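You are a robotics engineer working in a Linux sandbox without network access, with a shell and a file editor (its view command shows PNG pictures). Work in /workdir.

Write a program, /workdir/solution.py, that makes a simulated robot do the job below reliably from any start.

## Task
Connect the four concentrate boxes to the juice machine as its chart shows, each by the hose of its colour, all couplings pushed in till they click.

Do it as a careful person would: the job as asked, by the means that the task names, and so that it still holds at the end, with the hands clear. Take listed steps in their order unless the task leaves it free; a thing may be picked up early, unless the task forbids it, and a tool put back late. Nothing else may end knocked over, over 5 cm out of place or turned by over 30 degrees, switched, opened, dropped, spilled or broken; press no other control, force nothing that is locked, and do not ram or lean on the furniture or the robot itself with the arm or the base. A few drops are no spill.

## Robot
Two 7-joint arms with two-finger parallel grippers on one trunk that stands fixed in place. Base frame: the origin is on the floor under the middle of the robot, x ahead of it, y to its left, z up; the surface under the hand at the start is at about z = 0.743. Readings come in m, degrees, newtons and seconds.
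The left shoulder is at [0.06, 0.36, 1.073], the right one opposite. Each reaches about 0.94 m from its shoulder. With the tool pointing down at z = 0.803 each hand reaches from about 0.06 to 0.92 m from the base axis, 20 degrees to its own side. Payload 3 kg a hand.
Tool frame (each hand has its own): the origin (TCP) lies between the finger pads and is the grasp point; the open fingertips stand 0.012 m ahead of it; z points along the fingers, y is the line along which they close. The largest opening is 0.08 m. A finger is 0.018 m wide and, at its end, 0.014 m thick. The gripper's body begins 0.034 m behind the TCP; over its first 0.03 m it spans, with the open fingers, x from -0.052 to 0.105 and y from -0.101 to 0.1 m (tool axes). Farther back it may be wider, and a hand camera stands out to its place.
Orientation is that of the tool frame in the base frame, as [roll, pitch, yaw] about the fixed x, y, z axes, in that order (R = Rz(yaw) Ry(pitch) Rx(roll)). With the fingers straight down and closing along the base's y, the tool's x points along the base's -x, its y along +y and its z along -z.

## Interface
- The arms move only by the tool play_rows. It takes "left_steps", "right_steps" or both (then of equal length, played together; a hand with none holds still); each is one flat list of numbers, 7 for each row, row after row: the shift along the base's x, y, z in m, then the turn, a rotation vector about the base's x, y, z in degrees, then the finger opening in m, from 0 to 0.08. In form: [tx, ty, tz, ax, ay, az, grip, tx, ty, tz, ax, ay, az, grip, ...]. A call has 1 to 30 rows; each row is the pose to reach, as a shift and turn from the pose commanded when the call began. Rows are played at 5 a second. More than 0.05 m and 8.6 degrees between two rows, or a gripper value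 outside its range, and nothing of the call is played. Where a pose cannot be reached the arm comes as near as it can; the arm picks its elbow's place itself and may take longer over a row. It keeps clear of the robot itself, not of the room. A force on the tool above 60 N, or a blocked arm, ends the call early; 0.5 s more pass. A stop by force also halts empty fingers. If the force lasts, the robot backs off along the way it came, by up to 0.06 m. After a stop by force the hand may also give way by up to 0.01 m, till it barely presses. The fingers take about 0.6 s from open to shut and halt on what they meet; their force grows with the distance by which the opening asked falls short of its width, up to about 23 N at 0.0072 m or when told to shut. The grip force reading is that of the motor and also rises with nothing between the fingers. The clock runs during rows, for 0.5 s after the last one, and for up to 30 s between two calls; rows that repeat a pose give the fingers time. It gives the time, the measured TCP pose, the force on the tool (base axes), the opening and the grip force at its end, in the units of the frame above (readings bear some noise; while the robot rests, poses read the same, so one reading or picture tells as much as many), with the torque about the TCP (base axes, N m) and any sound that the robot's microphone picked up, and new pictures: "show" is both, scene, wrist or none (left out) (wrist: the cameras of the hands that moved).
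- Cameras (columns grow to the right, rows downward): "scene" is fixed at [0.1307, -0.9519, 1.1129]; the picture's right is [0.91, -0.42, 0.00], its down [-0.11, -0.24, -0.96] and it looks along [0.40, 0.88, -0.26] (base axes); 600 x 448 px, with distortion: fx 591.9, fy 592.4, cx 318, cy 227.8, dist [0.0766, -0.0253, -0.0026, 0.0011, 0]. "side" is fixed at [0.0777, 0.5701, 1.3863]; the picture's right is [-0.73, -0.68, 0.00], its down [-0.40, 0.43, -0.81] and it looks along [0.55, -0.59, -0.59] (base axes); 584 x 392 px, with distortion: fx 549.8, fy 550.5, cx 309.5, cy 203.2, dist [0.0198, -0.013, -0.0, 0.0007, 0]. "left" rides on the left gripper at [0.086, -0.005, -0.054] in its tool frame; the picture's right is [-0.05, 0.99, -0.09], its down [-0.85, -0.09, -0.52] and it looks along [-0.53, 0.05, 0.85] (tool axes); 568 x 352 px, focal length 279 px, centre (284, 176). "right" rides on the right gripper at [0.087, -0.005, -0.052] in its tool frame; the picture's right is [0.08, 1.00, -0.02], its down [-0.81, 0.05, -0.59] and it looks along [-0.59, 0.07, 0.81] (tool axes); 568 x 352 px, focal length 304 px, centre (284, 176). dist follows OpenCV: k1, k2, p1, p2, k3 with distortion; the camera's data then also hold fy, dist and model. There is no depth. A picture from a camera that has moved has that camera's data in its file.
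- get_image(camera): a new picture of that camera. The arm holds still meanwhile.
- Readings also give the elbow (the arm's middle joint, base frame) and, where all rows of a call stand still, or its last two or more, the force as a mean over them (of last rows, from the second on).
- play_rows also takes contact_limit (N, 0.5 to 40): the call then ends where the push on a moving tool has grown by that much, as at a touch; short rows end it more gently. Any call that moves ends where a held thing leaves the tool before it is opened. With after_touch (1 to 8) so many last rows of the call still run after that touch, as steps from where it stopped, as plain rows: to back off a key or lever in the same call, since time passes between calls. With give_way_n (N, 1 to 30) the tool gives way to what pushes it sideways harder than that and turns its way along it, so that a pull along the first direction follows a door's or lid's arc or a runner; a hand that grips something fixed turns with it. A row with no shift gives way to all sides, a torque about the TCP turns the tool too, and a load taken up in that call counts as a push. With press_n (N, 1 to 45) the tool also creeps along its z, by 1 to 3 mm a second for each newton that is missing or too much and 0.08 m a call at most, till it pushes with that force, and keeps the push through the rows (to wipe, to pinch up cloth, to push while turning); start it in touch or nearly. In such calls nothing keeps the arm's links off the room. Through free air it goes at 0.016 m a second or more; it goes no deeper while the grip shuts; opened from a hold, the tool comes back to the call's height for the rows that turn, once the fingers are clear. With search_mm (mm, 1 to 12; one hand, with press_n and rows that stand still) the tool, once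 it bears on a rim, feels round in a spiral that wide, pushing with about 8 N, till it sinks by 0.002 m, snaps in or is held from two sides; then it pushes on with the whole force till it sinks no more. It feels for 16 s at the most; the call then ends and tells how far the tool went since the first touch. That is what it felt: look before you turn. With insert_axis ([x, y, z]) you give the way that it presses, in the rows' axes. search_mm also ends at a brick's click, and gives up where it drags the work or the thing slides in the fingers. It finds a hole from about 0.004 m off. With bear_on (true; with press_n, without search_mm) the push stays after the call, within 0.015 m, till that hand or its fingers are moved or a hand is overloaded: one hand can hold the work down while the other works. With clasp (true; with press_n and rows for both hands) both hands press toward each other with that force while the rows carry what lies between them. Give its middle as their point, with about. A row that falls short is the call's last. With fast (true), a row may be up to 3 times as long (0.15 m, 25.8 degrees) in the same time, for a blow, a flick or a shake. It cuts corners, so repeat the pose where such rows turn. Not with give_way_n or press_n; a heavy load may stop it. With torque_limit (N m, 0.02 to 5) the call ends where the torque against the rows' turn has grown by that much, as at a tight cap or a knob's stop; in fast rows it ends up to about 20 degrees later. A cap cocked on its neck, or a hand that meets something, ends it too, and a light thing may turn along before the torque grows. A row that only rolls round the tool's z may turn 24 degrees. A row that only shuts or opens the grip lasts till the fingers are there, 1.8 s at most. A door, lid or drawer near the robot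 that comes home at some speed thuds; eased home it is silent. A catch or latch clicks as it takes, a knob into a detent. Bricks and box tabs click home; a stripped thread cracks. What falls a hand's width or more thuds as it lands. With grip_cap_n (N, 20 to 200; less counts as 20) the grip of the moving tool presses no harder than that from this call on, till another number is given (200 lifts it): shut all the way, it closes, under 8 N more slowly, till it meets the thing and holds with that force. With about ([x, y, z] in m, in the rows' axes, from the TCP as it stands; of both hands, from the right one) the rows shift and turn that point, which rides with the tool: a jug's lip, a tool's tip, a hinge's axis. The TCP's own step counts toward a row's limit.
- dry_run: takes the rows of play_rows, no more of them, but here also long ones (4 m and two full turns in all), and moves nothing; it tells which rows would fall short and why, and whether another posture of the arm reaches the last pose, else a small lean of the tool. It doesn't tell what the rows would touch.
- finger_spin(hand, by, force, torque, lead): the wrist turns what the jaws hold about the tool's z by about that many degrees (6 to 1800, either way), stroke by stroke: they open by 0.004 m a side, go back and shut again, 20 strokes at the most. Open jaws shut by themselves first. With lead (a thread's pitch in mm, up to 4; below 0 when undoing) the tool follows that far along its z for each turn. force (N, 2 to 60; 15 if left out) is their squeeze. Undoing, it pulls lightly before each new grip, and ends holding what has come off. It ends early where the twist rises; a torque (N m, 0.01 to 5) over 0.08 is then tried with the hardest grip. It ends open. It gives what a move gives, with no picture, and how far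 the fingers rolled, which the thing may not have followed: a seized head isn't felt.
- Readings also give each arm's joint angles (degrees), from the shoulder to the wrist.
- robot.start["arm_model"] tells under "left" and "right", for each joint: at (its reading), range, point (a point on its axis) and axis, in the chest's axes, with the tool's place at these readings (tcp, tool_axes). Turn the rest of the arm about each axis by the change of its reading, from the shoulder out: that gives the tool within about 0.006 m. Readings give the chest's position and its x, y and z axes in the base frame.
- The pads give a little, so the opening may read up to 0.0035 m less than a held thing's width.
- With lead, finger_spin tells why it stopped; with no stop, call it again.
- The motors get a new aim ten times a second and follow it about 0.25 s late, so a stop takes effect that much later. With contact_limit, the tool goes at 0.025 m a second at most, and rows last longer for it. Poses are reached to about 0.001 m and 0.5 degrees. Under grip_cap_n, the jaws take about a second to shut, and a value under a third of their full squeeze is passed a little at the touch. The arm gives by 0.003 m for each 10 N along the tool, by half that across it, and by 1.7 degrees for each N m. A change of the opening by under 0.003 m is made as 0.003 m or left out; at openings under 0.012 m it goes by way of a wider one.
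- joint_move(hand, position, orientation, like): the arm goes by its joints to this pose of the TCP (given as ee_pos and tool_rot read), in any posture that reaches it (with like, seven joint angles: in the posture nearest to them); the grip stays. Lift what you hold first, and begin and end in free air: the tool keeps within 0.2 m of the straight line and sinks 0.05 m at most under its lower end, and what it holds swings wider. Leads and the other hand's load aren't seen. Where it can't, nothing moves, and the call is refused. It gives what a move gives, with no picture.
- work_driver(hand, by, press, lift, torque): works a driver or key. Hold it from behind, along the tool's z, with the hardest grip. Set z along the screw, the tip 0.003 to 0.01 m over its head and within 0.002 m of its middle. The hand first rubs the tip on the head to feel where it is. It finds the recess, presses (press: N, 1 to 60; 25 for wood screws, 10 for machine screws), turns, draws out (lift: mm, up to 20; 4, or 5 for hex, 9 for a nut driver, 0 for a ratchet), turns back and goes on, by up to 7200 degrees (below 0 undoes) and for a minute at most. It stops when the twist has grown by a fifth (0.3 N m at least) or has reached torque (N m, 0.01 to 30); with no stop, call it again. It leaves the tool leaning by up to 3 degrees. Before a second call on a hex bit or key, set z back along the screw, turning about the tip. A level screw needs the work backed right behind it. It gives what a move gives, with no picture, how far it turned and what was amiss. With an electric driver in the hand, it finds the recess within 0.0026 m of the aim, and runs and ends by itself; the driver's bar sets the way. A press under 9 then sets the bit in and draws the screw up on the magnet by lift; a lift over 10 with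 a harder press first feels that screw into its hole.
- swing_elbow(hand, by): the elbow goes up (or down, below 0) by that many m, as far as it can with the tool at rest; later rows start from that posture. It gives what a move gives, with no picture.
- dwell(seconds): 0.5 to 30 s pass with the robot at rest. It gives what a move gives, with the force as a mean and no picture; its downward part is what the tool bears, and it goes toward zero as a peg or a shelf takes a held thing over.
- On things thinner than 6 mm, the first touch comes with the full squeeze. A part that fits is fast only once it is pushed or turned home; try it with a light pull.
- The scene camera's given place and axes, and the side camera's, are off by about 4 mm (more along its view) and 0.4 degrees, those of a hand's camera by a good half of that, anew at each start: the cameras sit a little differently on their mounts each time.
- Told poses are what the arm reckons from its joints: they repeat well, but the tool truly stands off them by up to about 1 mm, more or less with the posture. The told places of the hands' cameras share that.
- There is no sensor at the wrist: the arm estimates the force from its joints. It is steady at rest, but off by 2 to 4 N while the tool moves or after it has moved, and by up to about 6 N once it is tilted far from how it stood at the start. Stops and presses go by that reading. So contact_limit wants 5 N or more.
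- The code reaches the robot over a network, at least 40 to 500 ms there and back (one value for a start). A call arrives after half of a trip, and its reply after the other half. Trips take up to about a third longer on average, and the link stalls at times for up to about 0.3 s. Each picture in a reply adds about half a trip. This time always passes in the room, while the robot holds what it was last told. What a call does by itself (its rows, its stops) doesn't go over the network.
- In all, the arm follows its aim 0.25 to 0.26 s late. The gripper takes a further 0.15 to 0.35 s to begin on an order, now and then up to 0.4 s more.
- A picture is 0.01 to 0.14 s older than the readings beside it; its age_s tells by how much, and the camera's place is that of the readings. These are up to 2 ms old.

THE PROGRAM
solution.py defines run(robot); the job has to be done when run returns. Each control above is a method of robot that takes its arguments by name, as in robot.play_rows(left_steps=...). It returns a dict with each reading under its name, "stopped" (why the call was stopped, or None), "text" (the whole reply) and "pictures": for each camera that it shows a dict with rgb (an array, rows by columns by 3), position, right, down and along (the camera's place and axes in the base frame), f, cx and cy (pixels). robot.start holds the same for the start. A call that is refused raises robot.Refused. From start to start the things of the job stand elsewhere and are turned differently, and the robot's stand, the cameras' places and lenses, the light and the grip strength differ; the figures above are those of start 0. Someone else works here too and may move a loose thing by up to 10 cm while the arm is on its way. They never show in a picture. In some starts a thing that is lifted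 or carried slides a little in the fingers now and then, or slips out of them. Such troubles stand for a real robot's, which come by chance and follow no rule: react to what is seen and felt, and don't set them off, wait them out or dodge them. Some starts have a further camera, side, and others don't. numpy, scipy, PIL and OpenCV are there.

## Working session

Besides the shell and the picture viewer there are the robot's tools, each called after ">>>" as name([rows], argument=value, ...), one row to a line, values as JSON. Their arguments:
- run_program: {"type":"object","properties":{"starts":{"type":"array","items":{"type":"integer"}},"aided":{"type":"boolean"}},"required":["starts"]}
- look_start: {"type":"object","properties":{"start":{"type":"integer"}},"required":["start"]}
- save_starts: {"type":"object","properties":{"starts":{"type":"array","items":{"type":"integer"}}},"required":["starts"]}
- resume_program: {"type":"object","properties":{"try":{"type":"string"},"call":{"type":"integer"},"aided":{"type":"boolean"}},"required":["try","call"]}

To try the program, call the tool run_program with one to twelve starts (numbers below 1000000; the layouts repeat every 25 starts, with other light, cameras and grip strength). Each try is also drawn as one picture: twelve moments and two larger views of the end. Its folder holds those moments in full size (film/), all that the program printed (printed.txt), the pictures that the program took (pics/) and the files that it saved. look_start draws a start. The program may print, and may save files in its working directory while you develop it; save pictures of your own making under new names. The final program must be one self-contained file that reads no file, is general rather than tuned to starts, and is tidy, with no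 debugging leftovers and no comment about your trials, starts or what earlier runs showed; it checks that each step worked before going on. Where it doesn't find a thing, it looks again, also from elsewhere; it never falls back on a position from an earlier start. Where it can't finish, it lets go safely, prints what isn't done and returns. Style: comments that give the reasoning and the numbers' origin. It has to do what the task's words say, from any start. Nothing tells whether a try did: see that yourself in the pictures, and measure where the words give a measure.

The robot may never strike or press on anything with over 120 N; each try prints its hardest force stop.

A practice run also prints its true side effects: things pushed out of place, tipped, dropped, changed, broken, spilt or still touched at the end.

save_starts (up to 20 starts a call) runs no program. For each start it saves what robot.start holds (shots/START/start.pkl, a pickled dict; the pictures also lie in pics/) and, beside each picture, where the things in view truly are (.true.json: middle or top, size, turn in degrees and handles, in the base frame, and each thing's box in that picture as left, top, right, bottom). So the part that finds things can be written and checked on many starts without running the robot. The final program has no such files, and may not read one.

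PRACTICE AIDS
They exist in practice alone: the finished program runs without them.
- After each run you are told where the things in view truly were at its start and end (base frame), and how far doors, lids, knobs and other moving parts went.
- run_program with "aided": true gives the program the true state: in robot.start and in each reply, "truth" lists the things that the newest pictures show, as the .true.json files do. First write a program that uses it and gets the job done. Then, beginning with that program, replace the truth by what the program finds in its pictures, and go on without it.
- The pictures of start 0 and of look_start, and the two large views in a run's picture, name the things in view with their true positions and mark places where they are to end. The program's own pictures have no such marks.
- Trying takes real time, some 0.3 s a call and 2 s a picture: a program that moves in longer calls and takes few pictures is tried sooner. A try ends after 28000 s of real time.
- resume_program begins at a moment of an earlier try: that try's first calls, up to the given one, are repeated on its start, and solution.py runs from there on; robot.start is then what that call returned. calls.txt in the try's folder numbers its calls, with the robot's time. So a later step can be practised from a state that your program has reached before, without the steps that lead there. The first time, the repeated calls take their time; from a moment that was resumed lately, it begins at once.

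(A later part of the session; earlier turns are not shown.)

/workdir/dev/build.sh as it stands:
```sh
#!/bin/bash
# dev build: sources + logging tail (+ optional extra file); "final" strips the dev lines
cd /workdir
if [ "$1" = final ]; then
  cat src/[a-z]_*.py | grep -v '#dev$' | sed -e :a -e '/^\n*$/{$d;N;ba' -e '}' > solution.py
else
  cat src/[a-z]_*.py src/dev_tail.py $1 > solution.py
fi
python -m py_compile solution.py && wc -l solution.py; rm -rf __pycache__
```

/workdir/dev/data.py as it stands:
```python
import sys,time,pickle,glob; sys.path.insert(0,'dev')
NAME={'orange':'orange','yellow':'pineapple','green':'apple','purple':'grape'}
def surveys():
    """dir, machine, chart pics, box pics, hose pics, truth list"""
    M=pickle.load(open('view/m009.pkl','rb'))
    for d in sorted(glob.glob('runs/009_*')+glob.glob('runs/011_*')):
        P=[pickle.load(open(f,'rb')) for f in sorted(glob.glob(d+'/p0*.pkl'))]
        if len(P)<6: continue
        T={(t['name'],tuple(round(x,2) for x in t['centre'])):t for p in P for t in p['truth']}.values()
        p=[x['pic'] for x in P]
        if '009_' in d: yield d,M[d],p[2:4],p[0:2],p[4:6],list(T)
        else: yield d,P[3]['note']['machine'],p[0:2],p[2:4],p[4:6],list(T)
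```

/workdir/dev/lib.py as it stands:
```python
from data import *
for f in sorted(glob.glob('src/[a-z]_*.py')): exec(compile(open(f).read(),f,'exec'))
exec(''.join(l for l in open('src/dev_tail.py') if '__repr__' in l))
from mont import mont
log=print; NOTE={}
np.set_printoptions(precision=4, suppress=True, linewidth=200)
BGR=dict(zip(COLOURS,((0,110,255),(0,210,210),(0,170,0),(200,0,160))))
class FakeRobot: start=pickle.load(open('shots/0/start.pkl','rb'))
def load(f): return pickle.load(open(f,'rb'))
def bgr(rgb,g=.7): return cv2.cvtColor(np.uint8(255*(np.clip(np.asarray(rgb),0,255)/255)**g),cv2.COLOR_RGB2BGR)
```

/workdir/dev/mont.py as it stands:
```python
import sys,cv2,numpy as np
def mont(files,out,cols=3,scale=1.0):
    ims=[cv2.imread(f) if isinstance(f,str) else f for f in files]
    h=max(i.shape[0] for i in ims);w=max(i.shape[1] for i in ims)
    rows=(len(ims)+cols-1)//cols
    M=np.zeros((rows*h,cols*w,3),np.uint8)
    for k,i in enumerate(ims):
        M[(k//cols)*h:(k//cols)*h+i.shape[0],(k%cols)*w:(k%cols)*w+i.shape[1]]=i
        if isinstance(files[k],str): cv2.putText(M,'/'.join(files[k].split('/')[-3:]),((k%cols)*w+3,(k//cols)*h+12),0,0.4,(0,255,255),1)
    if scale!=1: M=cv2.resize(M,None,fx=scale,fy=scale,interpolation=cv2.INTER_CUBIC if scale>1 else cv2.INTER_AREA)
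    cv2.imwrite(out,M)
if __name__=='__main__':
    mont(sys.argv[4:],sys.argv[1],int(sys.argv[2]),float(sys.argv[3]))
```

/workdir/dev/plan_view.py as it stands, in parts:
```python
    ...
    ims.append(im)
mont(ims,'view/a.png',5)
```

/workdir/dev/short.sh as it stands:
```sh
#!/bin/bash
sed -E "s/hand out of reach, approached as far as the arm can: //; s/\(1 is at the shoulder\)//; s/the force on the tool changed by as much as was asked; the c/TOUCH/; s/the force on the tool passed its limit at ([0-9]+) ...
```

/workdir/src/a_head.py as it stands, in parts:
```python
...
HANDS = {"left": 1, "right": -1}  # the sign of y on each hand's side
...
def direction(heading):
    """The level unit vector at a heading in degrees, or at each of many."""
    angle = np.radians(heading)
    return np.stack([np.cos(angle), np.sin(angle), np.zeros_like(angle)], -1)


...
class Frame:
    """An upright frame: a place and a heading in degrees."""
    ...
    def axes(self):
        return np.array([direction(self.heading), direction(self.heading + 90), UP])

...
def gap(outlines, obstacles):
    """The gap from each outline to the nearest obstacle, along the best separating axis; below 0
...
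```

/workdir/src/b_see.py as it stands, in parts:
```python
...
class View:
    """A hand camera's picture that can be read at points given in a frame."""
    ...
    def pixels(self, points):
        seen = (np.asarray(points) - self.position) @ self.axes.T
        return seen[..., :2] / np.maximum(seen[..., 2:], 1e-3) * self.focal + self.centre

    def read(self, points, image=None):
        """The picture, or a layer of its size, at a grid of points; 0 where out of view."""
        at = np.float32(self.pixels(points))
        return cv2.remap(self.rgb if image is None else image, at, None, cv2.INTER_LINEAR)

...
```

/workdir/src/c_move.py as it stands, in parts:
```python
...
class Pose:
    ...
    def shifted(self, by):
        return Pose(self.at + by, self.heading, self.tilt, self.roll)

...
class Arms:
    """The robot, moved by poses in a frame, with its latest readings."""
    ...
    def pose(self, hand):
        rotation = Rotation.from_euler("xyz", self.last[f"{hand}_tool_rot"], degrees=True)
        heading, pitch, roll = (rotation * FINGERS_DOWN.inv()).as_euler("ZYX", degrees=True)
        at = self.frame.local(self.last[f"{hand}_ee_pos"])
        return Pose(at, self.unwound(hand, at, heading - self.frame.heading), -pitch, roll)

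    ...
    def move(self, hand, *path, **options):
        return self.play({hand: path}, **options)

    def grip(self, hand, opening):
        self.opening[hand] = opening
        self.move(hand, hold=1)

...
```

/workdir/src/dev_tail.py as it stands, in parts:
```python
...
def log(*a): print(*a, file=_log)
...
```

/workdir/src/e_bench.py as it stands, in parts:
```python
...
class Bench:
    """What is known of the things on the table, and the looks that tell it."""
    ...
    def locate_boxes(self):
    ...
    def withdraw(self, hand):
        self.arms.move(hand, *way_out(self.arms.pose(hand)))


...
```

View /workdir/start0/pics/000_side.png

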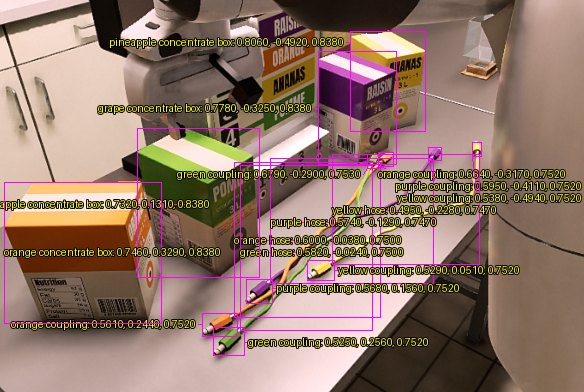

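```bash
cd /workdir && for s in 202 315; do echo == $s; sed -n '1,/^couplings/p' runs/013_start$s/log.txt | grep -v picture | dev/short.sh 200; done
```

```text
== 202
 c1 t2.2 l [0.4491 0.2396 1.1497] -22 38 -0 F [0.8,0.3,2.0] gap 0.0799 
 c1 t2.2 r [ 0.4495 -0.2398 1.1497] 22 38 -0 F [-0.7,0.1,0.9] gap 0.0799 
machine Frame(origin=array([ 0.6999,-0.2264,0.7365]),heading=(-7.0))
 c4 t12.6 l [-0.2804 0.2754 0.4364] -0 -7 0 F [0.3,1.3,0.3] gap 0.0799 
 c4 t12.6 r [-0.2805 -0.2655 0.4372] 0 -7 0 F [0.6,1.3,1.9] gap 0.0799 
ports {'orange': np.int64(1),'yellow': np.int64(2),'green': np.int64(3),'purple': np.int64(0)}
 c7 t14.8 l [-0.2623 0.2752 0.4751] -0 16 0 F [0.7,0.7,1.1] gap 0.0799 
 c7 t14.8 r [-0.2626 -0.2645 0.4748] -0 17 0 F [-0.8,-0.1,0.5] gap 0.0799 
boxes 0.91 h83 0.062 0.432 33 | 0.93 h131 0.028 0.259 18 | 0.94 h334 0.049 -0.262 -5 | 0.90 h104 0.074 -0.407 -9
plan ['orange left t42 n11 > 0.070 0.398 18','orange left t8 n11 > 0.081 0.425 1','green left t42 n17 > 0.083 0.280 0']
plan ['yellow right t42 n6 > 0.083 -0.417 -2','purple right t8 n7 > 0.078 -0.264 -2']
 c10 t23.1 l [0.0681 0.5353 0.2507] -57 42 -0 F [1.6,0.4,1.9] gap 0.0 
 c10 t23.1 r [-0.2583 -0.3576 0.4629] 0 0 0 F [0.5,-0.2,-0.6] gap 0.0799 
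 c11 t25.4 l [0.0691 0.5364 0.0999] -57 42 0 F [0.7,1.0,2.5] gap 0.0 
 c12 t28.9 l [0.1067 0.4865 0.0991] -71 42 0 F [-0.5,7.2,2.3] gap 0.0 MISS 0.005 {cl24} 
 c13 t30.2 l [0.1092 0.4831 0.1001] -72 42 0 F [1.3,1.6,1.4] gap 0.0099 {cl12} OVER60 
 c14 t31.7 l [0.1045 0.4969 0.101 ] -72 42 0 F [3.2,0.4,1.5] gap 0.0 
 c15 t35.0 l [-0.1191 0.4971 0.2493] -72 42 0 F [1.0,1.2,2.2] gap 0.0 
 c16 t39.4 r [-0.041 -0.4253 0.2507] -9 42 0 F [1.2,-0.8,1.3] gap 0.0 
 c16 t39.4 l [-0.3923 0.7339 0.4639] 0 -0 -0 F [0.7,0.5,-0.6] gap 0.0 
 c17 t41.7 r [-0.0418 -0.4232 0.0991] -9 42 -0 F [0.3,-0.3,0.3] gap 0.0 
 c18 t44.1 r [-0.0137 -0.4495 0.1011] -2 42 0 F [-1.0,-0.1,1.9] gap 0.0 {cl24} 
 c19 t47.2 r [-0.0071 -0.453 0.1004] -2 41 -0 F [-23.2,2.9,1.2] gap 0.0 {pr24,gw4} 
 c20 t48.7 r [-0.0078 -0.4497 0.1006] -2 41 -0 F [-0.8,0.8,1.1] gap 0.0099 OVER60 
 c21 t50.9 r [-0.1193 -0.4491 0.25 ] -2 41 -0 F [-0.3,-0.1,1.6] gap 0.0 
 c22 t54.9 l [-0.2633 0.2751 0.4748] 0 17 0 F [0.5,0.1,0.7] gap 0.0799 
 c22 t54.9 r [-0.2626 -0.265 0.4746] -0 17 -0 F [0.0,-0.8,0.7] gap 0.0799 
boxes 0.92 h82 0.076 0.401 16 | 0.93 h131 0.028 0.259 18 | 0.94 h334 0.049 -0.262 -5 | 0.88 h104 0.084 -0.413 1
plan ['orange left t8 n10 > 0.086 0.425 1','green left t42 n17 > 0.083 0.280 0']
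plan ['purple right t8 n7 > 0.078 -0.264 -2']
 c25 t61.1 l [-0.0286 0.3716 0.2502] 16 8 -0 F [-1.0,0.8,0.0] gap 0.0 
 c25 t61.1 r [-0.2581 -0.3578 0.4638] 0 -0 0 F [0.0,0.7,1.1] gap 0.0799 
 c26 t62.7 l [-0.0277 0.3708 0.172 ] 16 8 0 F [0.2,-0.3,1.2] gap 0.0 
 c27 t65.9 l [-0.0114 0.4119 0.1724] 4 7 0 F [0.8,0.3,0.5] gap 0.0 {cl24} TOUCH 
 c28 t69.0 l [-0.0069 0.4113 0.1694] 3 6 0 F [-22.6,2.8,1.1] gap 0.0 {pr24,gw4} 
 c29 t70.5 l [-0.014 0.4114 0.1727] 4 7 0 F [1.3,-0.5,-0.1] gap 0.0 MISS 0.009 
 c30 t73.0 l [-0.1197 0.4105 0.2494] 4 7 0 F [1.1,1.2,0.8] gap 0.0 
 c31 t76.0 r [-0.0595 -0.2696 0.2496] -5 8 0 F [-0.2,-0.9,0.6] gap 0.0 
 c31 t76.0 l [-0.3925 0.7344 0.4642] 0 1 0 F [-0.8,-0.1,0.0] gap 0.0 
 c32 t77.5 r [-0.0603 -0.2703 0.1725] -5 8 -0 F [-0.5,0.6,0.8] gap 0.0 
 c33 t80.3 r [-0.0153 -0.2782 0.1708] -2 8 0 F [-7.3,0.9,0.8] gap 0.0 {cl24} 
 c34 t83.4 r [-0.0039 -0.2818 0.1717] -2 7 0 F [-25.0,-0.2,3.0] gap 0.0 {pr24,gw4} 
 c35 t84.9 r [-0.0116 -0.2791 0.1738] -2 8 0 F [-0.4,0.3,-0.6] gap 0.0 MISS 0.008 
 c36 t86.6 r [-0.1198 -0.2793 0.249 ] -2 8 0 F [0.6,0.2,2.2] gap 0.0 
 c37 t89.6 l [-0.2632 0.2741 0.4757] 0 17 0 F [-0.6,1.7,1.0] gap 0.0799 
 c37 t89.6 r [-0.2628 -0.2643 0.4753] 0 17 -0 F [0.8,0.1,1.6] gap 0.0799 
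boxes 0.91 h82 0.086 0.426 0 | 0.93 h131 0.029 0.260 18 | 0.93 h334 0.081 -0.267 0 | 0.89 h104 0.083 -0.413 0
plan ['green left t42 n17 > 0.084 0.280 0']
 c40 t94.8 l [-0.0877 0.2599 0.2496] 18 42 -0 F [-0.3,-0.3,3.0] gap 0.0 
 c40 t94.8 r [-0.2582 -0.3583 0.4632] -0 0 0 F [0.4,0.1,0.9] gap 0.0799 
 c41 t97.3 l [-0.0885 0.2578 0.0999] 18 42 -0 F [-0.6,0.3,3.1] gap 0.0 
 c42 t102.0 l [-0.0129 0.3131 0.1 ] 1 42 -0 F [-5.5,0.2,3.1] gap 0.0 {cl24} 
 c43 t105.1 l [-0.011 0.3106 0.0997] 0 42 0 F [-23.5,5.0,3.2] gap 0.0 {pr24,gw4} 
 c44 t107.4 l [-0.0178 0.3136 0.0996] 1 42 0 F [1.5,0.0,3.0] gap 0.0 MISS 0.009 
 c45 t109.5 l [-0.1199 0.3141 0.2501] 1 42 0 F [0.6,0.5,2.1] gap 0.0 
 c46 t111.9 l [-0.2624 0.2742 0.4738] -0 17 -1 F [0.6,0.7,0.1] gap 0.0796 
 c46 t111.9 r [-0.2622 -0.2655 0.4743] 0 16 0 F [-0.6,0.5,0.9] gap 0.0799 
boxes 0.92 h81 0.086 0.426 0 | 0.92 h131 0.086 0.274 0 | 0.93 h334 0.082 -0.267 0 | 0.88 h104 0.084 -0.413 0
 c49 t115.3 l [-0.2816 0.2761 0.4372] 0 -7 1 F [1.0,0.1,1.2] gap 0.0796 
 c49 t115.3 r [-0.2812 -0.2647 0.4377] -0 -7 -0 F [-0.2,0.5,0.8] gap 0.0799 
couplings orange ['0.86 -0.096 -0.182 -90','0.82 -0.090 0.376 60','0.59 -0.134 0.216 -90']
== 315
 c1 t2.5 l [0.4509 0.2406 1.1498] -22 38 0 F [-0.4,2.3,1.7] gap 0.0799 
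 c1 t2.5 r [ 0.4505 -0.2398 1.1492] 22 38 0 F [-1.2,1.0,2.3] gap 0.0799 
machine Frame(origin=array([ 0.7882,-0.0282,0.748 ]),heading=(3.5))
 c4 t11.6 l [-0.2821 0.2751 0.4375] -0 -7 0 F [-1.9,-0.7,1.4] gap 0.0799 
 c4 t11.6 r [-0.2814 -0.2651 0.438 ] -0 -7 -0 F [2.2,2.2,0.8] gap 0.0799 
ports {'orange': np.int64(1),'yellow': np.int64(2),'green': np.int64(3),'purple': np.int64(0)}
 c7 t14.1 l [-0.2614 0.2749 0.4745] -0 17 -0 F [-1.8,0.3,0.7] gap 0.0799 
 c7 t14.1 r [-0.2623 -0.2653 0.4735] -0 17 0 F [0.7,0.3,0.8] gap 0.0799 
boxes 0.94 h83 0.062 0.392 11 | 0.94 h134 0.065 0.249 18 | 0.95 h329 0.050 -0.223 9 | 0.93 h103 0.058 -0.452 -25
plan ['orange left t42 n9 > 0.082 0.406 1','green left t42 n12 > 0.082 0.273 2']
plan ['purple right t42 n9 > 0.081 -0.217 1','yellow right t42 n6 > 0.068 -0.432 -29','yellow right t42 n15 > 0.067 -0.369 -42','yellow right t8 n26 > 0.083 -0.436 -2']
 c10 t21.8 l [-0.0512 0.3875 0.249 ] 11 42 0 F [-3.4,3.0,3.1] gap 0.0 
 c10 t21.8 r [-0.4191 -0.497 0.4517] 0 -0 0 F [1.9,0.2,1.6] gap 0.0799 
 c11 t24.8 l [-0.0522 0.3864 0.1004] 11 42 -0 F [-2.5,2.6,1.6] gap 0.0 
 c12 t27.7 l [-0.0169 0.4201 0.1027] 1 42 -1 F [-13.4,-0.8,6.4] gap 0.0 MISS 0.005 {cl24} 
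 c13 t28.8 l [-0.0146 0.4222 0.1017] 2 42 -0 F [-0.7,4.2,1.2] gap 0.0 {cl12} TOUCH 
 c14 t31.7 l [-0.0114 0.4199 0.1013] 1 41 -0 F [-24.6,-0.1,0.4] gap 0.0 {pr24,gw4} 
 c15 t32.8 l [-0.0118 0.4206 0.1028] 1 42 -0 F [0.2,1.8,3.7] gap 0.0101 OVER60 
 c16 t35.6 l [-0.1193 0.4201 0.2491] 1 41 -0 F [-2.0,2.1,3.0] gap 0.0 
 c17 t41.2 r [-0.0654 -0.2053 0.2502] 9 42 0 F [-2.5,-0.6,1.5] gap 0.0 
 c17 t41.2 l [-0.3522 0.6008 0.4519] 0 0 0 F [-0.4,-0.3,-0.5] gap 0.0 
 c18 t43.3 r [-0.0649 -0.2067 0.0997] 9 42 -0 F [-2.7,-0.7,3.2] gap 0.0 
 c19 t45.6 r [-0.0379 -0.1975 0.0994] 6 42 -0 F [-2.6,-0.5,3.4] gap 0.0 {cl24} TOUCH 
 c20 t48.6 r [-0.0339 -0.1991 0.0991] 5 40 0 F [-25.1,-5.3,2.9] gap 0.0 {pr24,gw4} 
 c21 t50.0 r [-0.0411 -0.1996 0.101 ] 6 41 -0 F [-0.6,-1.5,3.3] gap 0.0 MISS 0.008 
 c22 t51.8 r [-0.1201 -0.2 0.2507] 6 41 -0 F [1.0,0.1,2.4] gap 0.0 
 c23 t54.9 l [-0.2638 0.2762 0.4756] -0 17 0 F [-2.1,1.1,0.2] gap 0.0799 
 c23 t54.9 r [-0.2626 -0.2646 0.4736] 0 17 -0 F [-0.4,0.0,1.5] gap 0.0799 
boxes 0.93 h83 0.078 0.402 0 | 0.94 h134 0.065 0.249 18 | 0.94 h329 0.062 -0.219 5 | 0.93 h102 0.058 -0.451 -25
plan ['green left t8 n12 > 0.082 0.273 2']
plan ['purple right t42 n5 > 0.079 -0.217 1','yellow right t42 n6 > 0.068 -0.431 -29','yellow right t42 n15 > 0.067 -0.368 -42','yellow right t8 n26 > 0.083 -0.435 -2']
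 c26 t61.7 l [-0.0483 0.248 0.2497] 18 8 -0 F [-1.3,2.0,0.2] gap 0.0 
 c26 t61.7 r [-0.4189 -0.4974 0.4529] 0 -0 0 F [1.7,1.4,0.4] gap 0.0799 
 c27 t63.8 l [-0.0471 0.249 0.173 ] 18 8 -0 F [-0.7,1.3,0.5] gap 0.0 
 c28 t67.3 l [-0.0135 0.3033 0.1704] 2 7 0 F [-11.5,-0.6,0.1] gap 0.0 MISS 0.005 {cl24} 
 c29 t68.1 l [-0.0098 0.3052 0.1719] 2 8 0 F [-13.2,-1.1,0.6] gap 0.0 {cl12} 
 c30 t71.0 l [-0.0074 0.3049 0.1696] 1 7 0 F [-24.7,-1.9,0.1] gap 0.0 {pr24,gw4} 
 c31 t72.2 l [-0.0079 0.3049 0.1735] 2 8 -0 F [-0.4,0.8,2.9] gap 0.0 OVER60 
 c32 t74.5 l [-0.1192 0.3049 0.2488] 2 8 -0 F [1.1,1.7,0.3] gap 0.0 
 c33 t79.1 r [-0.0524 -0.1942 0.2506] 5 42 -0 F [-1.9,-1.7,1.9] gap 0.0 
 c33 t79.1 l [-0.3531 0.6006 0.4518] 0 -0 0 F [-0.4,0.9,0.1] gap 0.0 
 c34 t81.5 r [-0.0523 -0.1934 0.0995] 5 42 0 F [-2.5,-1.0,2.1] gap 0.0 
 c35 t83.4 r [-0.0353 -0.1887 0.096 ] 3 41 1 F [-5.8,1.0,2.9] gap 0.0 {cl24} TOUCH 
 c36 t86.4 r [-0.0348 -0.189 0.0943] 4 41 1 F [-24.9,-2.6,1.0] gap 0.0 {pr24,gw4} 
 c37 t87.6 r [-0.0424 -0.1911 0.0968] 4 41 1 F [-0.4,2.2,0.8] gap 0.0 MISS 0.008 
 c38 t89.6 r [-0.12 -0.1906 0.2498] 3 41 1 F [-0.6,-1.5,1.6] gap 0.0 
 c39 t92.9 l [-0.2627 0.2756 0.4747] -0 17 -0 F [-0.4,3.3,2.2] gap 0.0799 
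 c39 t92.9 r [-0.2625 -0.2653 0.4741] -0 17 -0 F [-0.6,0.4,-0.4] gap 0.0799 
boxes 0.93 h83 0.077 0.402 0 | 0.95 h134 0.078 0.270 0 | 0.94 h329 0.061 -0.219 5 | 0.93 h103 0.058 -0.451 -25
plan ['purple right t42 n5 > 0.078 -0.218 1','yellow right t42 n6 > 0.068 -0.431 -29','yellow right t42 n15 > 0.067 -0.368 -42','yellow right t8 n26 > 0.083 -0.435 -2']
 c42 t99.6 r [-0.054 -0.1939 0.2494] 5 42 0 F [-1.2,-1.4,2.8] gap 0.0 
 c42 t99.6 l [-0.3521 0.6011 0.4515] -0 -0 0 F [-0.9,2.3,1.0] gap 0.0799 
 c43 t101.8 r [-0.0522 -0.1938 0.1013] 5 42 -0 F [-2.2,0.4,1.8] gap 0.0 
 c44 t103.7 r [-0.0352 -0.1894 0.0998] 3 42 0 F [-7.9,0.3,3.9] gap 0.0 {cl24} TOUCH 
 c45 t106.7 r [-0.035 -0.1896 0.0999] 3 41 1 F [-25.0,-2.2,4.8] gap 0.0 {pr24,gw4} 
 c46 t108.1 r [-0.0442 -0.1916 0.0998] 3 41 1 F [-0.8,-0.4,0.8] gap 0.0 MISS 0.006 
 c47 t110.0 r [-0.1209 -0.1909 0.2504] 3 41 1 F [-0.2,-0.2,2.0] gap 0.0 
 c48 t113.3 l [-0.2637 0.2754 0.4754] 0 17 0 F [-0.2,2.2,0.9] gap 0.0799 
 c48 t113.3 r [-0.2621 -0.2658 0.4737] -0 17 0 F [0.6,-1.2,2.5] gap 0.0799 
boxes 0.93 h82 0.078 0.402 0 | 0.95 h134 0.079 0.270 0 | 0.94 h329 0.061 -0.218 4 | 0.93 h103 0.058 -0.452 -25
plan ['purple right t42 n5 > 0.080 -0.217 2','yellow right t42 n6 > 0.068 -0.432 -29','yellow right t42 n15 > 0.067 -0.369 -42','yellow right t8 n26 > 0.083 -0.436 -2']
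 c51 t120.8 r [-0.0519 -0.2094 0.2504] 4 42 0 F [-1.1,0.8,1.8] gap 0.0 
 c51 t120.8 l [-0.3506 0.5995 0.4513] -0 0 -0 F [-2.4,0.5,1.9] gap 0.0799 
 c52 t123.2 r [-0.0517 -0.2083 0.0999] 5 42 -0 F [-1.4,-0.8,2.8] gap 0.0 
 c53 t125.0 r [-0.0335 -0.2075 0.1003] 3 42 0 F [-4.1,-0.6,2.0] gap 0.0 {cl24} TOUCH 
 c54 t128.0 r [-0.0334 -0.2089 0.0988] 3 40 0 F [-24.8,-2.2,2.9] gap 0.0 {pr24,gw4} 
 c55 t129.4 r [-0.0411 -0.2088 0.1 ] 3 41 0 F [-0.3,0.4,2.0] gap 0.0 MISS 0.007 
 c56 t131.3 r [-0.1201 -0.2082 0.2505] 3 41 0 F [-0.1,-1.8,2.8] gap 0.0 
 c57 t134.6 l [-0.263 0.2765 0.4752] 0 17 -0 F [1.2,1.0,-0.6] gap 0.0799 
 c57 t134.6 r [-0.2625 -0.2654 0.4742] -0 17 0 F [0.3,-1.4,1.8] gap 0.0799 
boxes 0.92 h82 0.078 0.402 0 | 0.95 h134 0.079 0.270 0 | 0.94 h329 0.061 -0.218 4 | 0.93 h103 0.058 -0.452 -25
plan ['purple right t42 n5 > 0.080 -0.217 2','yellow right t42 n6 > 0.068 -0.432 -29','yellow right t42 n15 > 0.067 -0.369 -42','yellow right t8 n26 > 0.083 -0.436 -2']
 c60 t142.1 r [-0.0527 -0.2095 0.2507] 4 42 0 F [-0.8,-0.2,0.6] gap 0.0 
 c60 t142.1 l [-0.3519 0.5997 0.451 ] -0 0 0 F [0.1,1.1,0.1] gap 0.0799 
 c61 t145.0 r [-0.0513 -0.2092 0.0988] 4 42 -0 F [-2.7,-2.6,2.9] gap 0.0 
 c62 t146.9 r [-0.0338 -0.2074 0.1003] 3 42 0 F [-5.4,-0.9,2.8] gap 0.0 {cl24} TOUCH 
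 c63 t149.9 r [-0.0337 -0.2079 0.0987] 4 41 0 F [-25.8,-2.5,2.3] gap 0.0 {pr24,gw4} 
 c64 t151.0 r [-0.0411 -0.208 0.1002] 4 42 0 F [-1.8,0.0,1.7] gap 0.0 MISS 0.008 
 c65 t152.8 r [-0.1206 -0.208 0.2501] 4 42 -0 F [-1.6,-0.6,0.2] gap 0.0 
 c66 t156.1 l [-0.2623 0.2745 0.475 ] 0 17 -0 F [-1.2,1.4,1.4] gap 0.0799 
 c66 t156.1 r [-0.2621 -0.2647 0.475 ] -0 17 0 F [-0.4,-0.7,1.8] gap 0.0799 
boxes 0.93 h82 0.078 0.402 0 | 0.94 h134 0.079 0.270 0 | 0.94 h329 0.061 -0.217 4 | 0.93 h102 0.058 -0.452 -25
plan ['purple right t42 n5 > 0.080 -0.216 2','yellow right t42 n6 > 0.068 -0.432 -29','yellow right t42 n15 > 0.067 -0.369 -42','yellow right t8 n26 > 0.083 -0.436 -2']
 c69 t163.4 r [-0.052 -0.2088 0.2503] 4 42 -0 F [0.5,0.4,1.6] gap 0.0 
 c69 t163.4 l [-0.3524 0.6013 0.4516] -0 0 0 F [-0.8,2.3,0.5] gap 0.0799 
 c70 t165.6 r [-0.052 -0.2083 0.0998] 4 42 0 F [-1.3,1.0,3.6] gap 0.0 
 c71 t167.3 r [-0.0336 -0.208 0.1002] 4 42 1 F [-2.0,0.4,4.3] gap 0.0101 {cl24} OVER60 
 c72 t170.2 r [-0.0335 -0.2077 0.0991] 4 41 0 F [-24.6,-3.3,4.2] gap 0.0 {pr24,gw4} 
 c73 t171.4 r [-0.0416 -0.2078 0.1008] 4 41 0 F [-0.9,-0.2,3.1] gap 0.0 MISS 0.007 
 c74 t173.9 r [-0.1194 -0.207 0.2485] 4 42 1 F [-2.4,-1.1,2.3] gap 0.0 
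 c75 t177.3 l [-0.2635 0.2762 0.4748] 0 17 -0 F [-0.2,2.5,2.5] gap 0.0799 
 c75 t177.3 r [-0.2624 -0.2658 0.4745] -0 17 -0 F [0.0,0.3,0.8] gap 0.0799 
boxes 0.93 h83 0.078 0.402 0 | 0.95 h134 0.079 0.270 0 | 0.94 h329 0.061 -0.218 4 | 0.93 h103 0.058 -0.452 -25
plan ['purple right t42 n5 > 0.080 -0.217 2','yellow right t42 n6 > 0.068 -0.432 -29','yellow right t42 n15 > 0.067 -0.369 -42','yellow right t8 n26 > 0.083 -0.436 -2']
 c78 t184.8 r [-0.0521 -0.2087 0.2503] 4 42 0 F [-1.9,-0.7,2.7] gap 0.0 
 c78 t184.8 l [-0.3508 0.5993 0.4513] -0 -0 0 F [0.3,1.1,1.1] gap 0.0799 
 c79 t186.9 r [-0.0508 -0.2095 0.101 ] 4 42 0 F [-1.3,-0.2,2.0] gap 0.0 
 c80 t188.8 r [-0.0338 -0.2068 0.0993] 4 42 -0 F [-7.1,-1.0,3.6] gap 0.0 {cl24} TOUCH 
 c81 t191.8 r [-0.0335 -0.2083 0.0982] 4 41 -0 F [-23.1,-3.5,2.0] gap 0.0 {pr24,gw4} 
 c82 t193.9 r [-0.0421 -0.2083 0.0995] 4 41 -0 F [-1.9,-0.3,1.1] gap 0.0 MISS 0.007 
 c83 t195.8 r [-0.1204 -0.2085 0.2511] 4 42 -0 F [-0.8,-1.4,2.2] gap 0.0 
 c84 t199.0 l [-0.2813 0.2773 0.437 ] -0 -7 0 F [-1.9,0.0,-0.1] gap 0.0799 
 c84 t199.0 r [-0.2798 -0.2639 0.4355] 0 -7 0 F [1.0,-0.5,0.8] gap 0.0799 
couplings orange ['0.92 -0.112 0.288 90','0.89 -0.072 -0.278 -75']
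```

```bash
cd /workdir && sed -n '12,21p' runs/013_start202/calls.txt | cut -c1-420; grep -ho 'passed its limit at [0-9]* N' runs/01[23]_*/log.txt | sort | uniq -c; grep -h 'passed its' runs/013_start202/calls.txt | head -2 | cut -c1-700
```

```text
12 28.9 s play_rows
13 30.2 s play_rows
14 31.7 s play_rows
15 35.0 s play_rows
16 39.4 s play_rows
17 41.7 s play_rows
18 44.1 s play_rows
19 47.2 s play_rows
20 48.7 s play_rows
21 50.9 s play_rows
      1 passed its limit at 102 N
     22 passed its limit at 60 N
      1 passed its limit at 62 N
      1 passed its limit at 70 N
      1 passed its limit at 74 N
      1 passed its limit at 91 N
      1 passed its limit at 96 N
```

View /workdir/runs/013_start315/film.png

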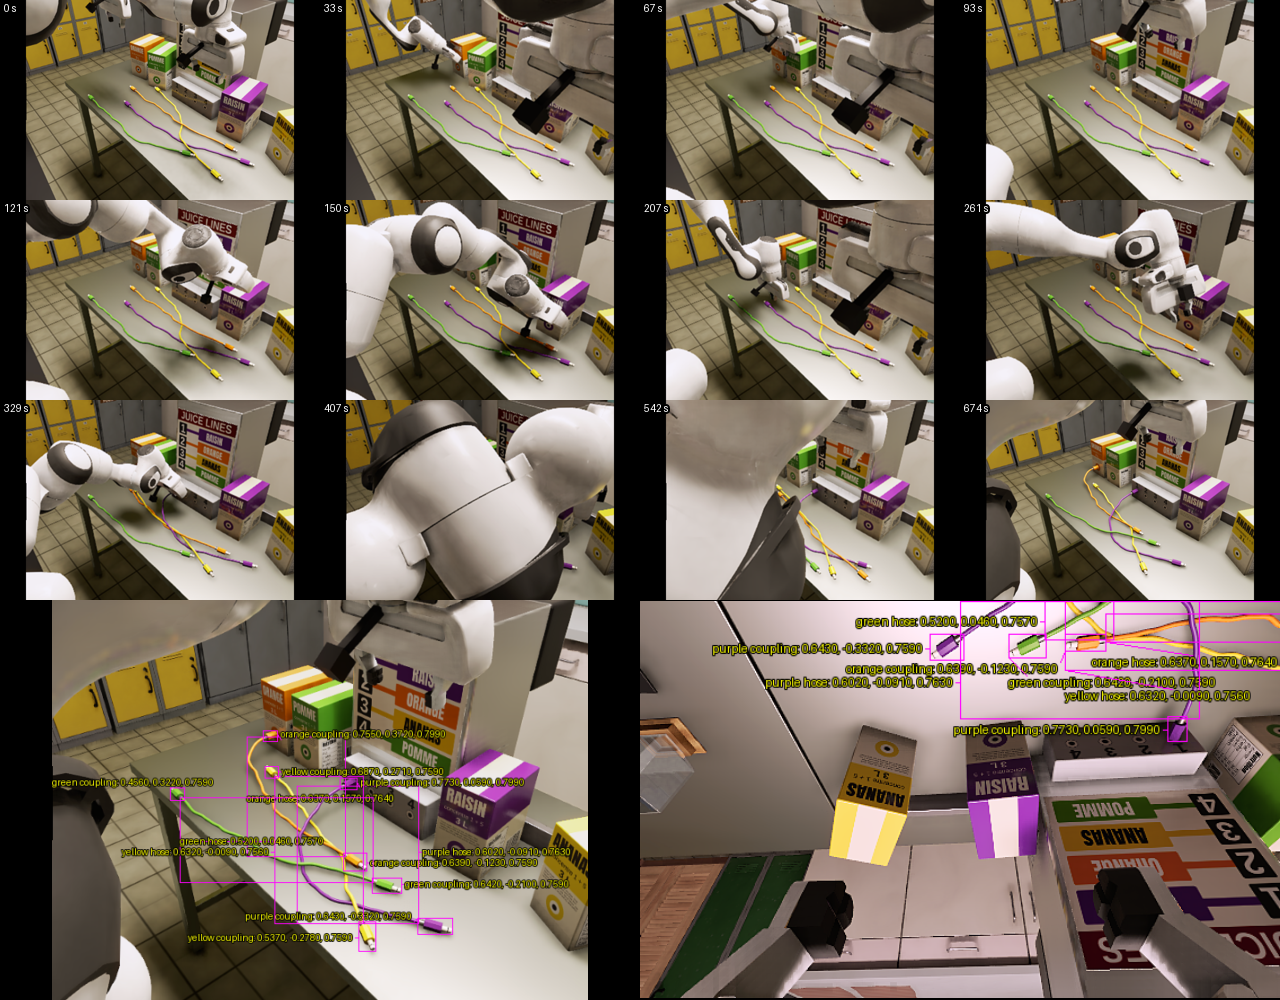

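```bash
cd /workdir && cat > dev/exp.py <<'EOF'
def resumed(robot, origin, heading):
    if 'arm_model' not in robot.start:
        robot.start['arm_model'] = pickle.load(open('/workdir/shots/0/start.pkl','rb'))['arm_model']
    b = Bench(Arms(robot)); b.arms.frame = Frame(np.array(origin), heading)
    for h in HANDS: b.arms.opening[h] = round(b.arms.gap(h), 3)
    return b
def run(robot):
    b = resumed(robot, [0.7882,-0.0282,0.748], 3.5); a = b.arms; h='right'
    ax = list(a.frame.axes[0])
    p0 = a.pose(h)
    for op in (0, 0.014):
        a.grip(h, op)
        for k in range(2):
            a.move(h, p0.shifted(0.022*direction(0)), step=0.005, contact_limit=24)
            log(a.last['stopped'])
            a.move(h, hold=6, press_n=20, insert_axis=ax)
            a.move(h, p0, step=0.005)
            log(a.last['stopped'])
    for n in (24, 28, 32, 36, 40):
        a.move(h, hold=10, press_n=n, insert_axis=ax)
    log(a.last['text'])
    a.move(h, p0, step=0.005)
    b.withdraw(h); b.locate_boxes()
EOF
dev/build.sh dev/exp.py
```

```text
1153 solution.py
```

>>> resume_program(try="013_start315", call=43, aided=true)

```text
start 315: the program ran to its end; ended at 142 s after 24 calls; force stops 3, the hardest at 60 N; side effects: none; picture: runs/014_start315/film.png
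truly, at the start (base frame, m): orange hose middle [0.683, -0.029, 0.756]; orange coupling middle [0.663, 0.257, 0.759], turned 171.0 degrees; orange coupling middle [0.734, -0.31, 0.759], turned 21.0 degrees; green hose middle [0.493, 0.025, 0.754]; green coupling middle [0.462, 0.308, 0.759], turned 32.0 degrees; green coupling middle [0.589, -0.237, 0.759], turned -156.0 degrees; purple hose middle [0.619, -0.122, 0.754]; purple coupling middle [0.573, 0.159, 0.759], turned 13.0 degrees; purple coupling middle [0.723, -0.387, 0.759], turned 74.0 degrees; yellow hose middle [0.676, -0.095, 0.756]; yellow coupling middle [0.755, 0.173, 0.759], turned 172.0 degrees; yellow coupling middle [0.604, -0.363, 0.759], turned -13.0 degrees; grape concentrate box middle [0.853, -0.245, 0.845], turned -77.0 degrees; apple concentrate box middle [0.842, 0.225, 0.845], turned -69.0 degrees; orange concentrate box middle [0.832, 0.367, 0.845], turned -76.0 degrees; pineapple concentrate box middle [0.876, -0.472, 0.845], turned -112.0 degrees
truly, at the end (base frame, m): orange hose middle [0.683, -0.029, 0.756]; orange coupling middle [0.663, 0.257, 0.759], turned 171.0 degrees; orange coupling middle [0.734, -0.31, 0.759], turned 21.0 degrees; green hose middle [0.493, 0.025, 0.754]; green coupling middle [0.462, 0.308, 0.759], turned 32.0 degrees; green coupling middle [0.589, -0.237, 0.759], turned -156.0 degrees; purple hose middle [0.619, -0.122, 0.754]; purple coupling middle [0.573, 0.159, 0.759], turned 13.0 degrees; purple coupling middle [0.723, -0.387, 0.759], turned 74.0 degrees; yellow hose middle [0.676, -0.095, 0.756]; yellow coupling middle [0.755, 0.173, 0.759], turned 174.0 degrees; yellow coupling middle [0.604, -0.363, 0.759], turned -13.0 degrees
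```

```bash
cd /workdir && cut -c1-420 runs/014_start315/log.txt | grep -v '^truth'
```

```text
  c1 t102.6 r [-0.0531 -0.1934  0.1004] 5 42 -0 F [-1.9, 0.5, 1.5] gap 0.0    
  c2 t104.1 r [-0.0345 -0.1944  0.1007] 5 42 -0 F [-15.2, -3.9, 1.6] gap 0.0 MISS 0.004 {'contact_limit': 24}  
None
  c3 t105.9 r [-0.0344 -0.195   0.1004] 5 42 -0 F [-19.1, -3.7, 1.6] gap 0.0  {'press_n': 20}  
  c4 t107.3 r [-0.0464 -0.1936  0.1022] 5 43 0 F [-0.7, 0.4, -0.5] gap 0.0 MISS 0.006   
None
  c5 t108.7 r [-0.0348 -0.1947  0.1016] 6 42 -0 F [-0.6, -0.7, 1.7] gap 0.0  {'contact_limit': 24} the force on the tool passed its limit at 60 N (the readings 
stopped in row 4 (right hand): the force on the tool passed its limit at 60 N (the readings are from after the stop); the commanded pose is now the measured one
  c6 t110.5 r [-0.0345 -0.1955  0.1003] 5 42 -0 F [-18.0, -3.4, 1.7] gap 0.0  {'press_n': 20}  
  c7 t111.9 r [-0.0464 -0.193   0.1029] 6 42 -0 F [0.1, -1.5, 2.3] gap 0.0 MISS 0.006   
None
  c8 t113.1 r [-0.0464 -0.1925  0.1027] 5 42 -0 F [0.4, -1.4, 2.5] gap 0.014    
  c9 t114.4 r [-0.0345 -0.1944  0.1   ] 5 42 0 F [-12.2, -1.6, 1.9] gap 0.014 MISS 0.004 {'contact_limit': 24}  
None
  c10 t116.2 r [-0.0344 -0.1952  0.0998] 5 42 0 F [-21.6, -1.9, 2.3] gap 0.014  {'press_n': 20}  
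  c11 t117.6 r [-0.0463 -0.1931  0.1031] 5 42 0 F [-1.5, 0.2, 1.8] gap 0.014 MISS 0.007   
None
  c12 t119.0 r [-0.0347 -0.1942  0.1003] 6 42 -1 F [-13.6, -2.6, 2.2] gap 0.014 MISS 0.004 {'contact_limit': 24}  
None
  c13 t120.7 r [-0.0346 -0.1944  0.0994] 6 42 -1 F [-21.6, -3.5, 2.7] gap 0.014  {'press_n': 20}  
  c14 t122.3 r [-0.0471 -0.1928  0.1029] 5 43 0 F [-1.2, -1.7, 1.0] gap 0.014 MISS 0.006   
None
  c15 t124.8 r [-0.0347 -0.1942  0.1011] 5 42 0 F [-24.0, -3.7, 1.6] gap 0.014  {'press_n': 24}  
  c16 t127.4 r [-0.0347 -0.194   0.1013] 5 42 0 F [-27.9, -3.6, 1.9] gap 0.014  {'press_n': 28}  
  c17 t130.0 r [-0.0346 -0.1945  0.101 ] 5 42 0 F [-29.7, -3.3, 1.9] gap 0.014  {'press_n': 32}  
  c18 t132.6 r [-0.0304 -0.1938  0.1021] 5 42 0 F [-33.8, -3.8, 3.5] gap 0.014  {'press_n': 36}  
  c19 t135.2 r [-0.0224 -0.1939  0.1049] 5 42 0 F [-35.2, -5.8, 7.5] gap 0.014  {'press_n': 40}  
clock: 135.2
left_ee_pos: [0.3988, 0.55, 1.2001]
left_tool_rot: [179.8, 0.1, -176.6]
left_force: [-2.5, 1.0, 1.1]
left_mean force: [-2.43, 0.89, 1.23]
left_torque: [-0.08, -0.18, 0.0]
left_finger_gap: 0.0799
left_grasp_force: 0.0
left_joint angles: [-15.7, -31.4, -10.5, 130.0, -5.7, 81.0, -20.4]
left_elbow: [-0.0361, 0.349, 1.3848]
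right_ee_pos: [0.7777, -0.2231, 0.8529]
right_tool_rot: [179.9, 42.4, -171.3]
right_force: [-35.2, -5.8, 7.5]
right_mean force: [-35.08, -5.15, 5.81]
right_torque: [0.05, -0.14, 0.15]
right_finger_gap: 0.014
right_grasp_force: 0.1
right_joint angles: [25.2, 46.0, -7.1, 92.0, 102.5, -3.9, -90.6]
right_elbow: [0.3208, -0.2489, 1.234]
right joints allow a turn about the tool's z of: [280.0, -130.0]
chest position: [-0.0011, 0.0, 1.0729]
chest axes: [[1.0, 0.0, 0.0011], [0.0, 1.0, 0.0001], [-0.0011, -0.0001, 1.0]]
stops so far: 3, the hardest at 60 N
  c20 t137.2 r [-0.0438 -0.1931  0.099 ] 5 42 0 F [-3.1, 0.1, 1.5] gap 0.014 MISS 0.009   
  c21 t139.1 r [-0.1195 -0.1922  0.251 ] 5 43 0 F [-0.9, -1.1, 2.4] gap 0.014    
  c22 t141.8 l [-0.2618  0.2742  0.474 ] -0 17 -0 F [-0.3, 0.8, 2.5] gap 0.0799    
  c22 t141.8 r [-0.2629 -0.2666  0.4732] 0 17 -0 F [0.5, 2.0, 1.7] gap 0.0799    
  c23 picture p001_left
  c24 picture p002_right
boxes 0.84 h81 0.078 0.402 0 | 0.68 h125 0.079 0.270 0 | 0.93 h331 0.061 -0.218 4 | 0.92 h100 0.059 -0.452 -25
```

```bash
cd /workdir && for d in runs/01[23]_*; do echo $d; grep '^boxes' $d/log.txt | sed -n '1p;$p' | sed -E 's/0\.[0-9]+ h/h/g'; done; python - <<'EOF'
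exec(open('dev/lib.py').read().replace('from data import *','import sys; sys.path.insert(0,"dev")\nfrom data import *'))
im=bgr(load('runs/014_start315/p002_right.pkl')['pic']['rgb'],.55)[::-1,::-1]
cv2.imwrite('view/a.png',cv2.resize(im[60:260,120:420],None,fx=4,fy=4,interpolation=cv2.INTER_CUBIC))
EOF
```

```text
runs/012_start202
boxes h83 0.060 0.430 33 | h131 0.026 0.260 18 | h334 0.047 -0.262 -5 | h105 0.073 -0.406 -9
boxes h81 0.084 0.427 0 | h131 0.084 0.273 0 | h334 0.047 -0.262 -5 | h104 0.081 -0.412 0
runs/012_start206
boxes h87 0.039 0.473 60 | h129 0.029 0.272 25 | h334 0.012 -0.245 -10 | h105 0.047 -0.455 -32
boxes h85 0.097 0.481 26 | h129 0.029 0.272 25 | h333 0.069 -0.251 -1 | h103 0.069 -0.436 0
runs/012_start208
boxes h83 0.014 0.418 -56 | h137 0.047 0.212 3 | h331 0.030 -0.227 7 | h104 -0.003 -0.453 -77
boxes h79 0.077 0.365 0 | h137 0.047 0.212 3 | h329 0.065 -0.226 6 | h106 0.081 -0.426 -7
runs/012_start216
boxes h86 -0.032 0.446 40 | h135 0.053 0.259 -51 | h333 0.019 -0.230 -23 | h106 0.017 -0.402 -44
boxes h83 0.070 0.419 0 | h135 0.052 0.259 -51 | h332 0.077 -0.259 0 | h105 0.079 -0.413 0
runs/012_start219
boxes h87 0.052 0.443 46 | h135 0.031 0.247 -16 | h334 0.066 -0.278 0 | h105 0.032 -0.447 -30
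boxes h84 0.078 0.457 1 | h139 0.058 0.221 -2 | h334 0.080 -0.277 1 | h105 0.081 -0.453 2
runs/012_start224
boxes h88 0.034 0.403 -46 | h135 0.020 0.206 27 | h330 0.031 -0.276 -10 | h105 0.036 -0.453 -42
boxes h83 0.055 0.423 -22 | h138 0.070 0.231 1 | h329 0.079 -0.283 2 | h102 0.082 -0.439 0
runs/012_start305
boxes h82 0.033 0.384 26 | h129 -0.001 0.222 -5 | h332 0.044 -0.240 2 | h105 0.013 -0.422 51
boxes h80 0.077 0.414 0 | h130 -0.002 0.222 -5 | h331 0.082 -0.236 0 | h102 0.084 -0.353 2
runs/012_start315
boxes h83 0.060 0.391 11 | h134 0.062 0.250 18 | h329 0.047 -0.223 9 | h103 0.055 -0.450 -25
boxes h83 0.076 0.400 0 | h134 0.076 0.274 1 | h329 0.058 -0.218 4 | h102 0.062 -0.406 -35
runs/013_start202
boxes h83 0.062 0.432 33 | h131 0.028 0.259 18 | h334 0.049 -0.262 -5 | h104 0.074 -0.407 -9
boxes h81 0.086 0.426 0 | h131 0.086 0.274 0 | h334 0.082 -0.267 0 | h104 0.084 -0.413 0
runs/013_start206
boxes h87 0.042 0.475 60 | h129 0.032 0.272 25 | h334 0.014 -0.244 -10 | h105 0.049 -0.457 -32
boxes h86 0.100 0.452 51 | h129 0.090 0.304 0 | h333 0.074 -0.254 -1 | h103 0.074 -0.407 0
runs/013_start224
boxes h88 0.037 0.404 -46 | h135 0.022 0.204 27 | h330 0.033 -0.276 -10 | h105 0.038 -0.455 -42
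boxes h87 0.060 0.366 -53 | h139 0.065 0.221 8 | h329 0.082 -0.282 1 | h102 0.085 -0.431 1
runs/013_start305
boxes h82 0.034 0.384 26 | h129 0.001 0.222 -5 | h332 0.046 -0.239 2 | h105 0.014 -0.423 51
boxes h80 0.080 0.420 0 | h134 0.059 0.221 -2 | h332 0.085 -0.236 1 | h102 0.079 -0.357 12
runs/013_start310
boxes h79 0.061 0.394 -11 | h93 -0.015 0.299 -12 | h135 0.037 0.212 -1 | h323 0.061 -0.236 16 | h102 -0.008 -0.398 15
boxes h79 0.061 0.393 -11 | h104 0.270 0.050 -89 | h323 0.072 -0.231 13 | h102 -0.005 -0.400 15
runs/013_start315
boxes h83 0.062 0.392 11 | h134 0.065 0.249 18 | h329 0.050 -0.223 9 | h103 0.058 -0.452 -25
boxes h83 0.078 0.402 0 | h134 0.079 0.270 0 | h329 0.061 -0.218 4 | h103 0.058 -0.452 -25
```

View /workdir/view/a.png

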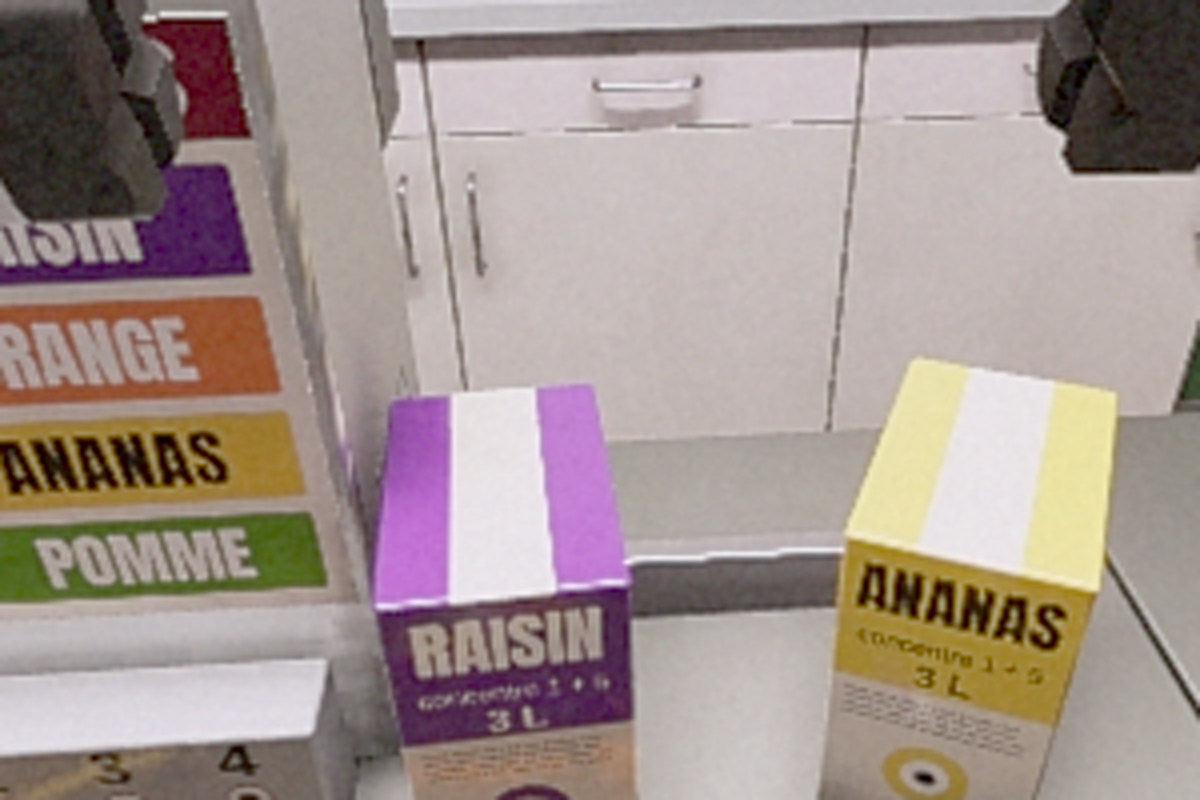

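```bash
cd /workdir && sed -i '1s/.*/import sys; sys.path.insert(0,"dev")\nfrom data import */' dev/lib.py && grep -n -B3 '^boxes' runs/013_start206/log.txt | tail -4;  grep -n -B3 '^boxes' runs/013_start202/log.txt | tail -4; python - <<'EOF'
exec(open('dev/lib.py').read())
import re
ims=[]
for d in ('013_start206','013_start202','013_start224','012_start219'):
    L=open(f'runs/{d}/log.txt').read().split('\n'); k=max(i for i,l in enumerate(L) if l.startswith('boxes'))
    for l,s in zip(L[k-2:k],(1,-1)):
        P=load(f'runs/{d}/{l.split()[-1]}.pkl'); v=View(P['pic'],Frame(*P['note']['machine']))
        c=v.pixels(np.array([.14,.18*s,.03]))
        im=cv2.getRectSubPix(bgr(P['pic']['rgb'],.55),(70,70),tuple(map(float,c)))
        im=cv2.resize(im,None,fx=5,fy=5,interpolation=cv2.INTER_CUBIC)
        for p in ([.162,.154*s,0],[.049,.154*s,0],[.162,.22*s,0],[.142,.18*s,0]):
            q=(v.pixels(np.array(p))-c+35)*5; cv2.circle(im,tuple(map(int,q)),2,(0,0,255),-1)
        ims.append(im[::-1,::-1])
mont(ims,'view/a.png',4)
EOF
```

```text
87-  c60 t139.6 r [-0.2624 -0.2655  0.4746] -0 17 -0 F [-0.1, -2.6, -0.2] gap 0.0798    
88-  c61 picture p013_left
89-  c62 picture p014_right
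90:boxes 0.92 h86 0.100 0.452 51 | 0.92 h129 0.090 0.304 0 | 0.94 h333 0.074 -0.254 -1 | 0.89 h103 0.074 -0.407 0
67-  c46 t111.9 r [-0.2622 -0.2655  0.4743] 0 16 0 F [-0.6, 0.5, 0.9] gap 0.0799    
68-  c47 picture p011_left
69-  c48 picture p012_right
70:boxes 0.92 h81 0.086 0.426 0 | 0.92 h131 0.086 0.274 0 | 0.93 h334 0.082 -0.267 0 | 0.88 h104 0.084 -0.413 0
```

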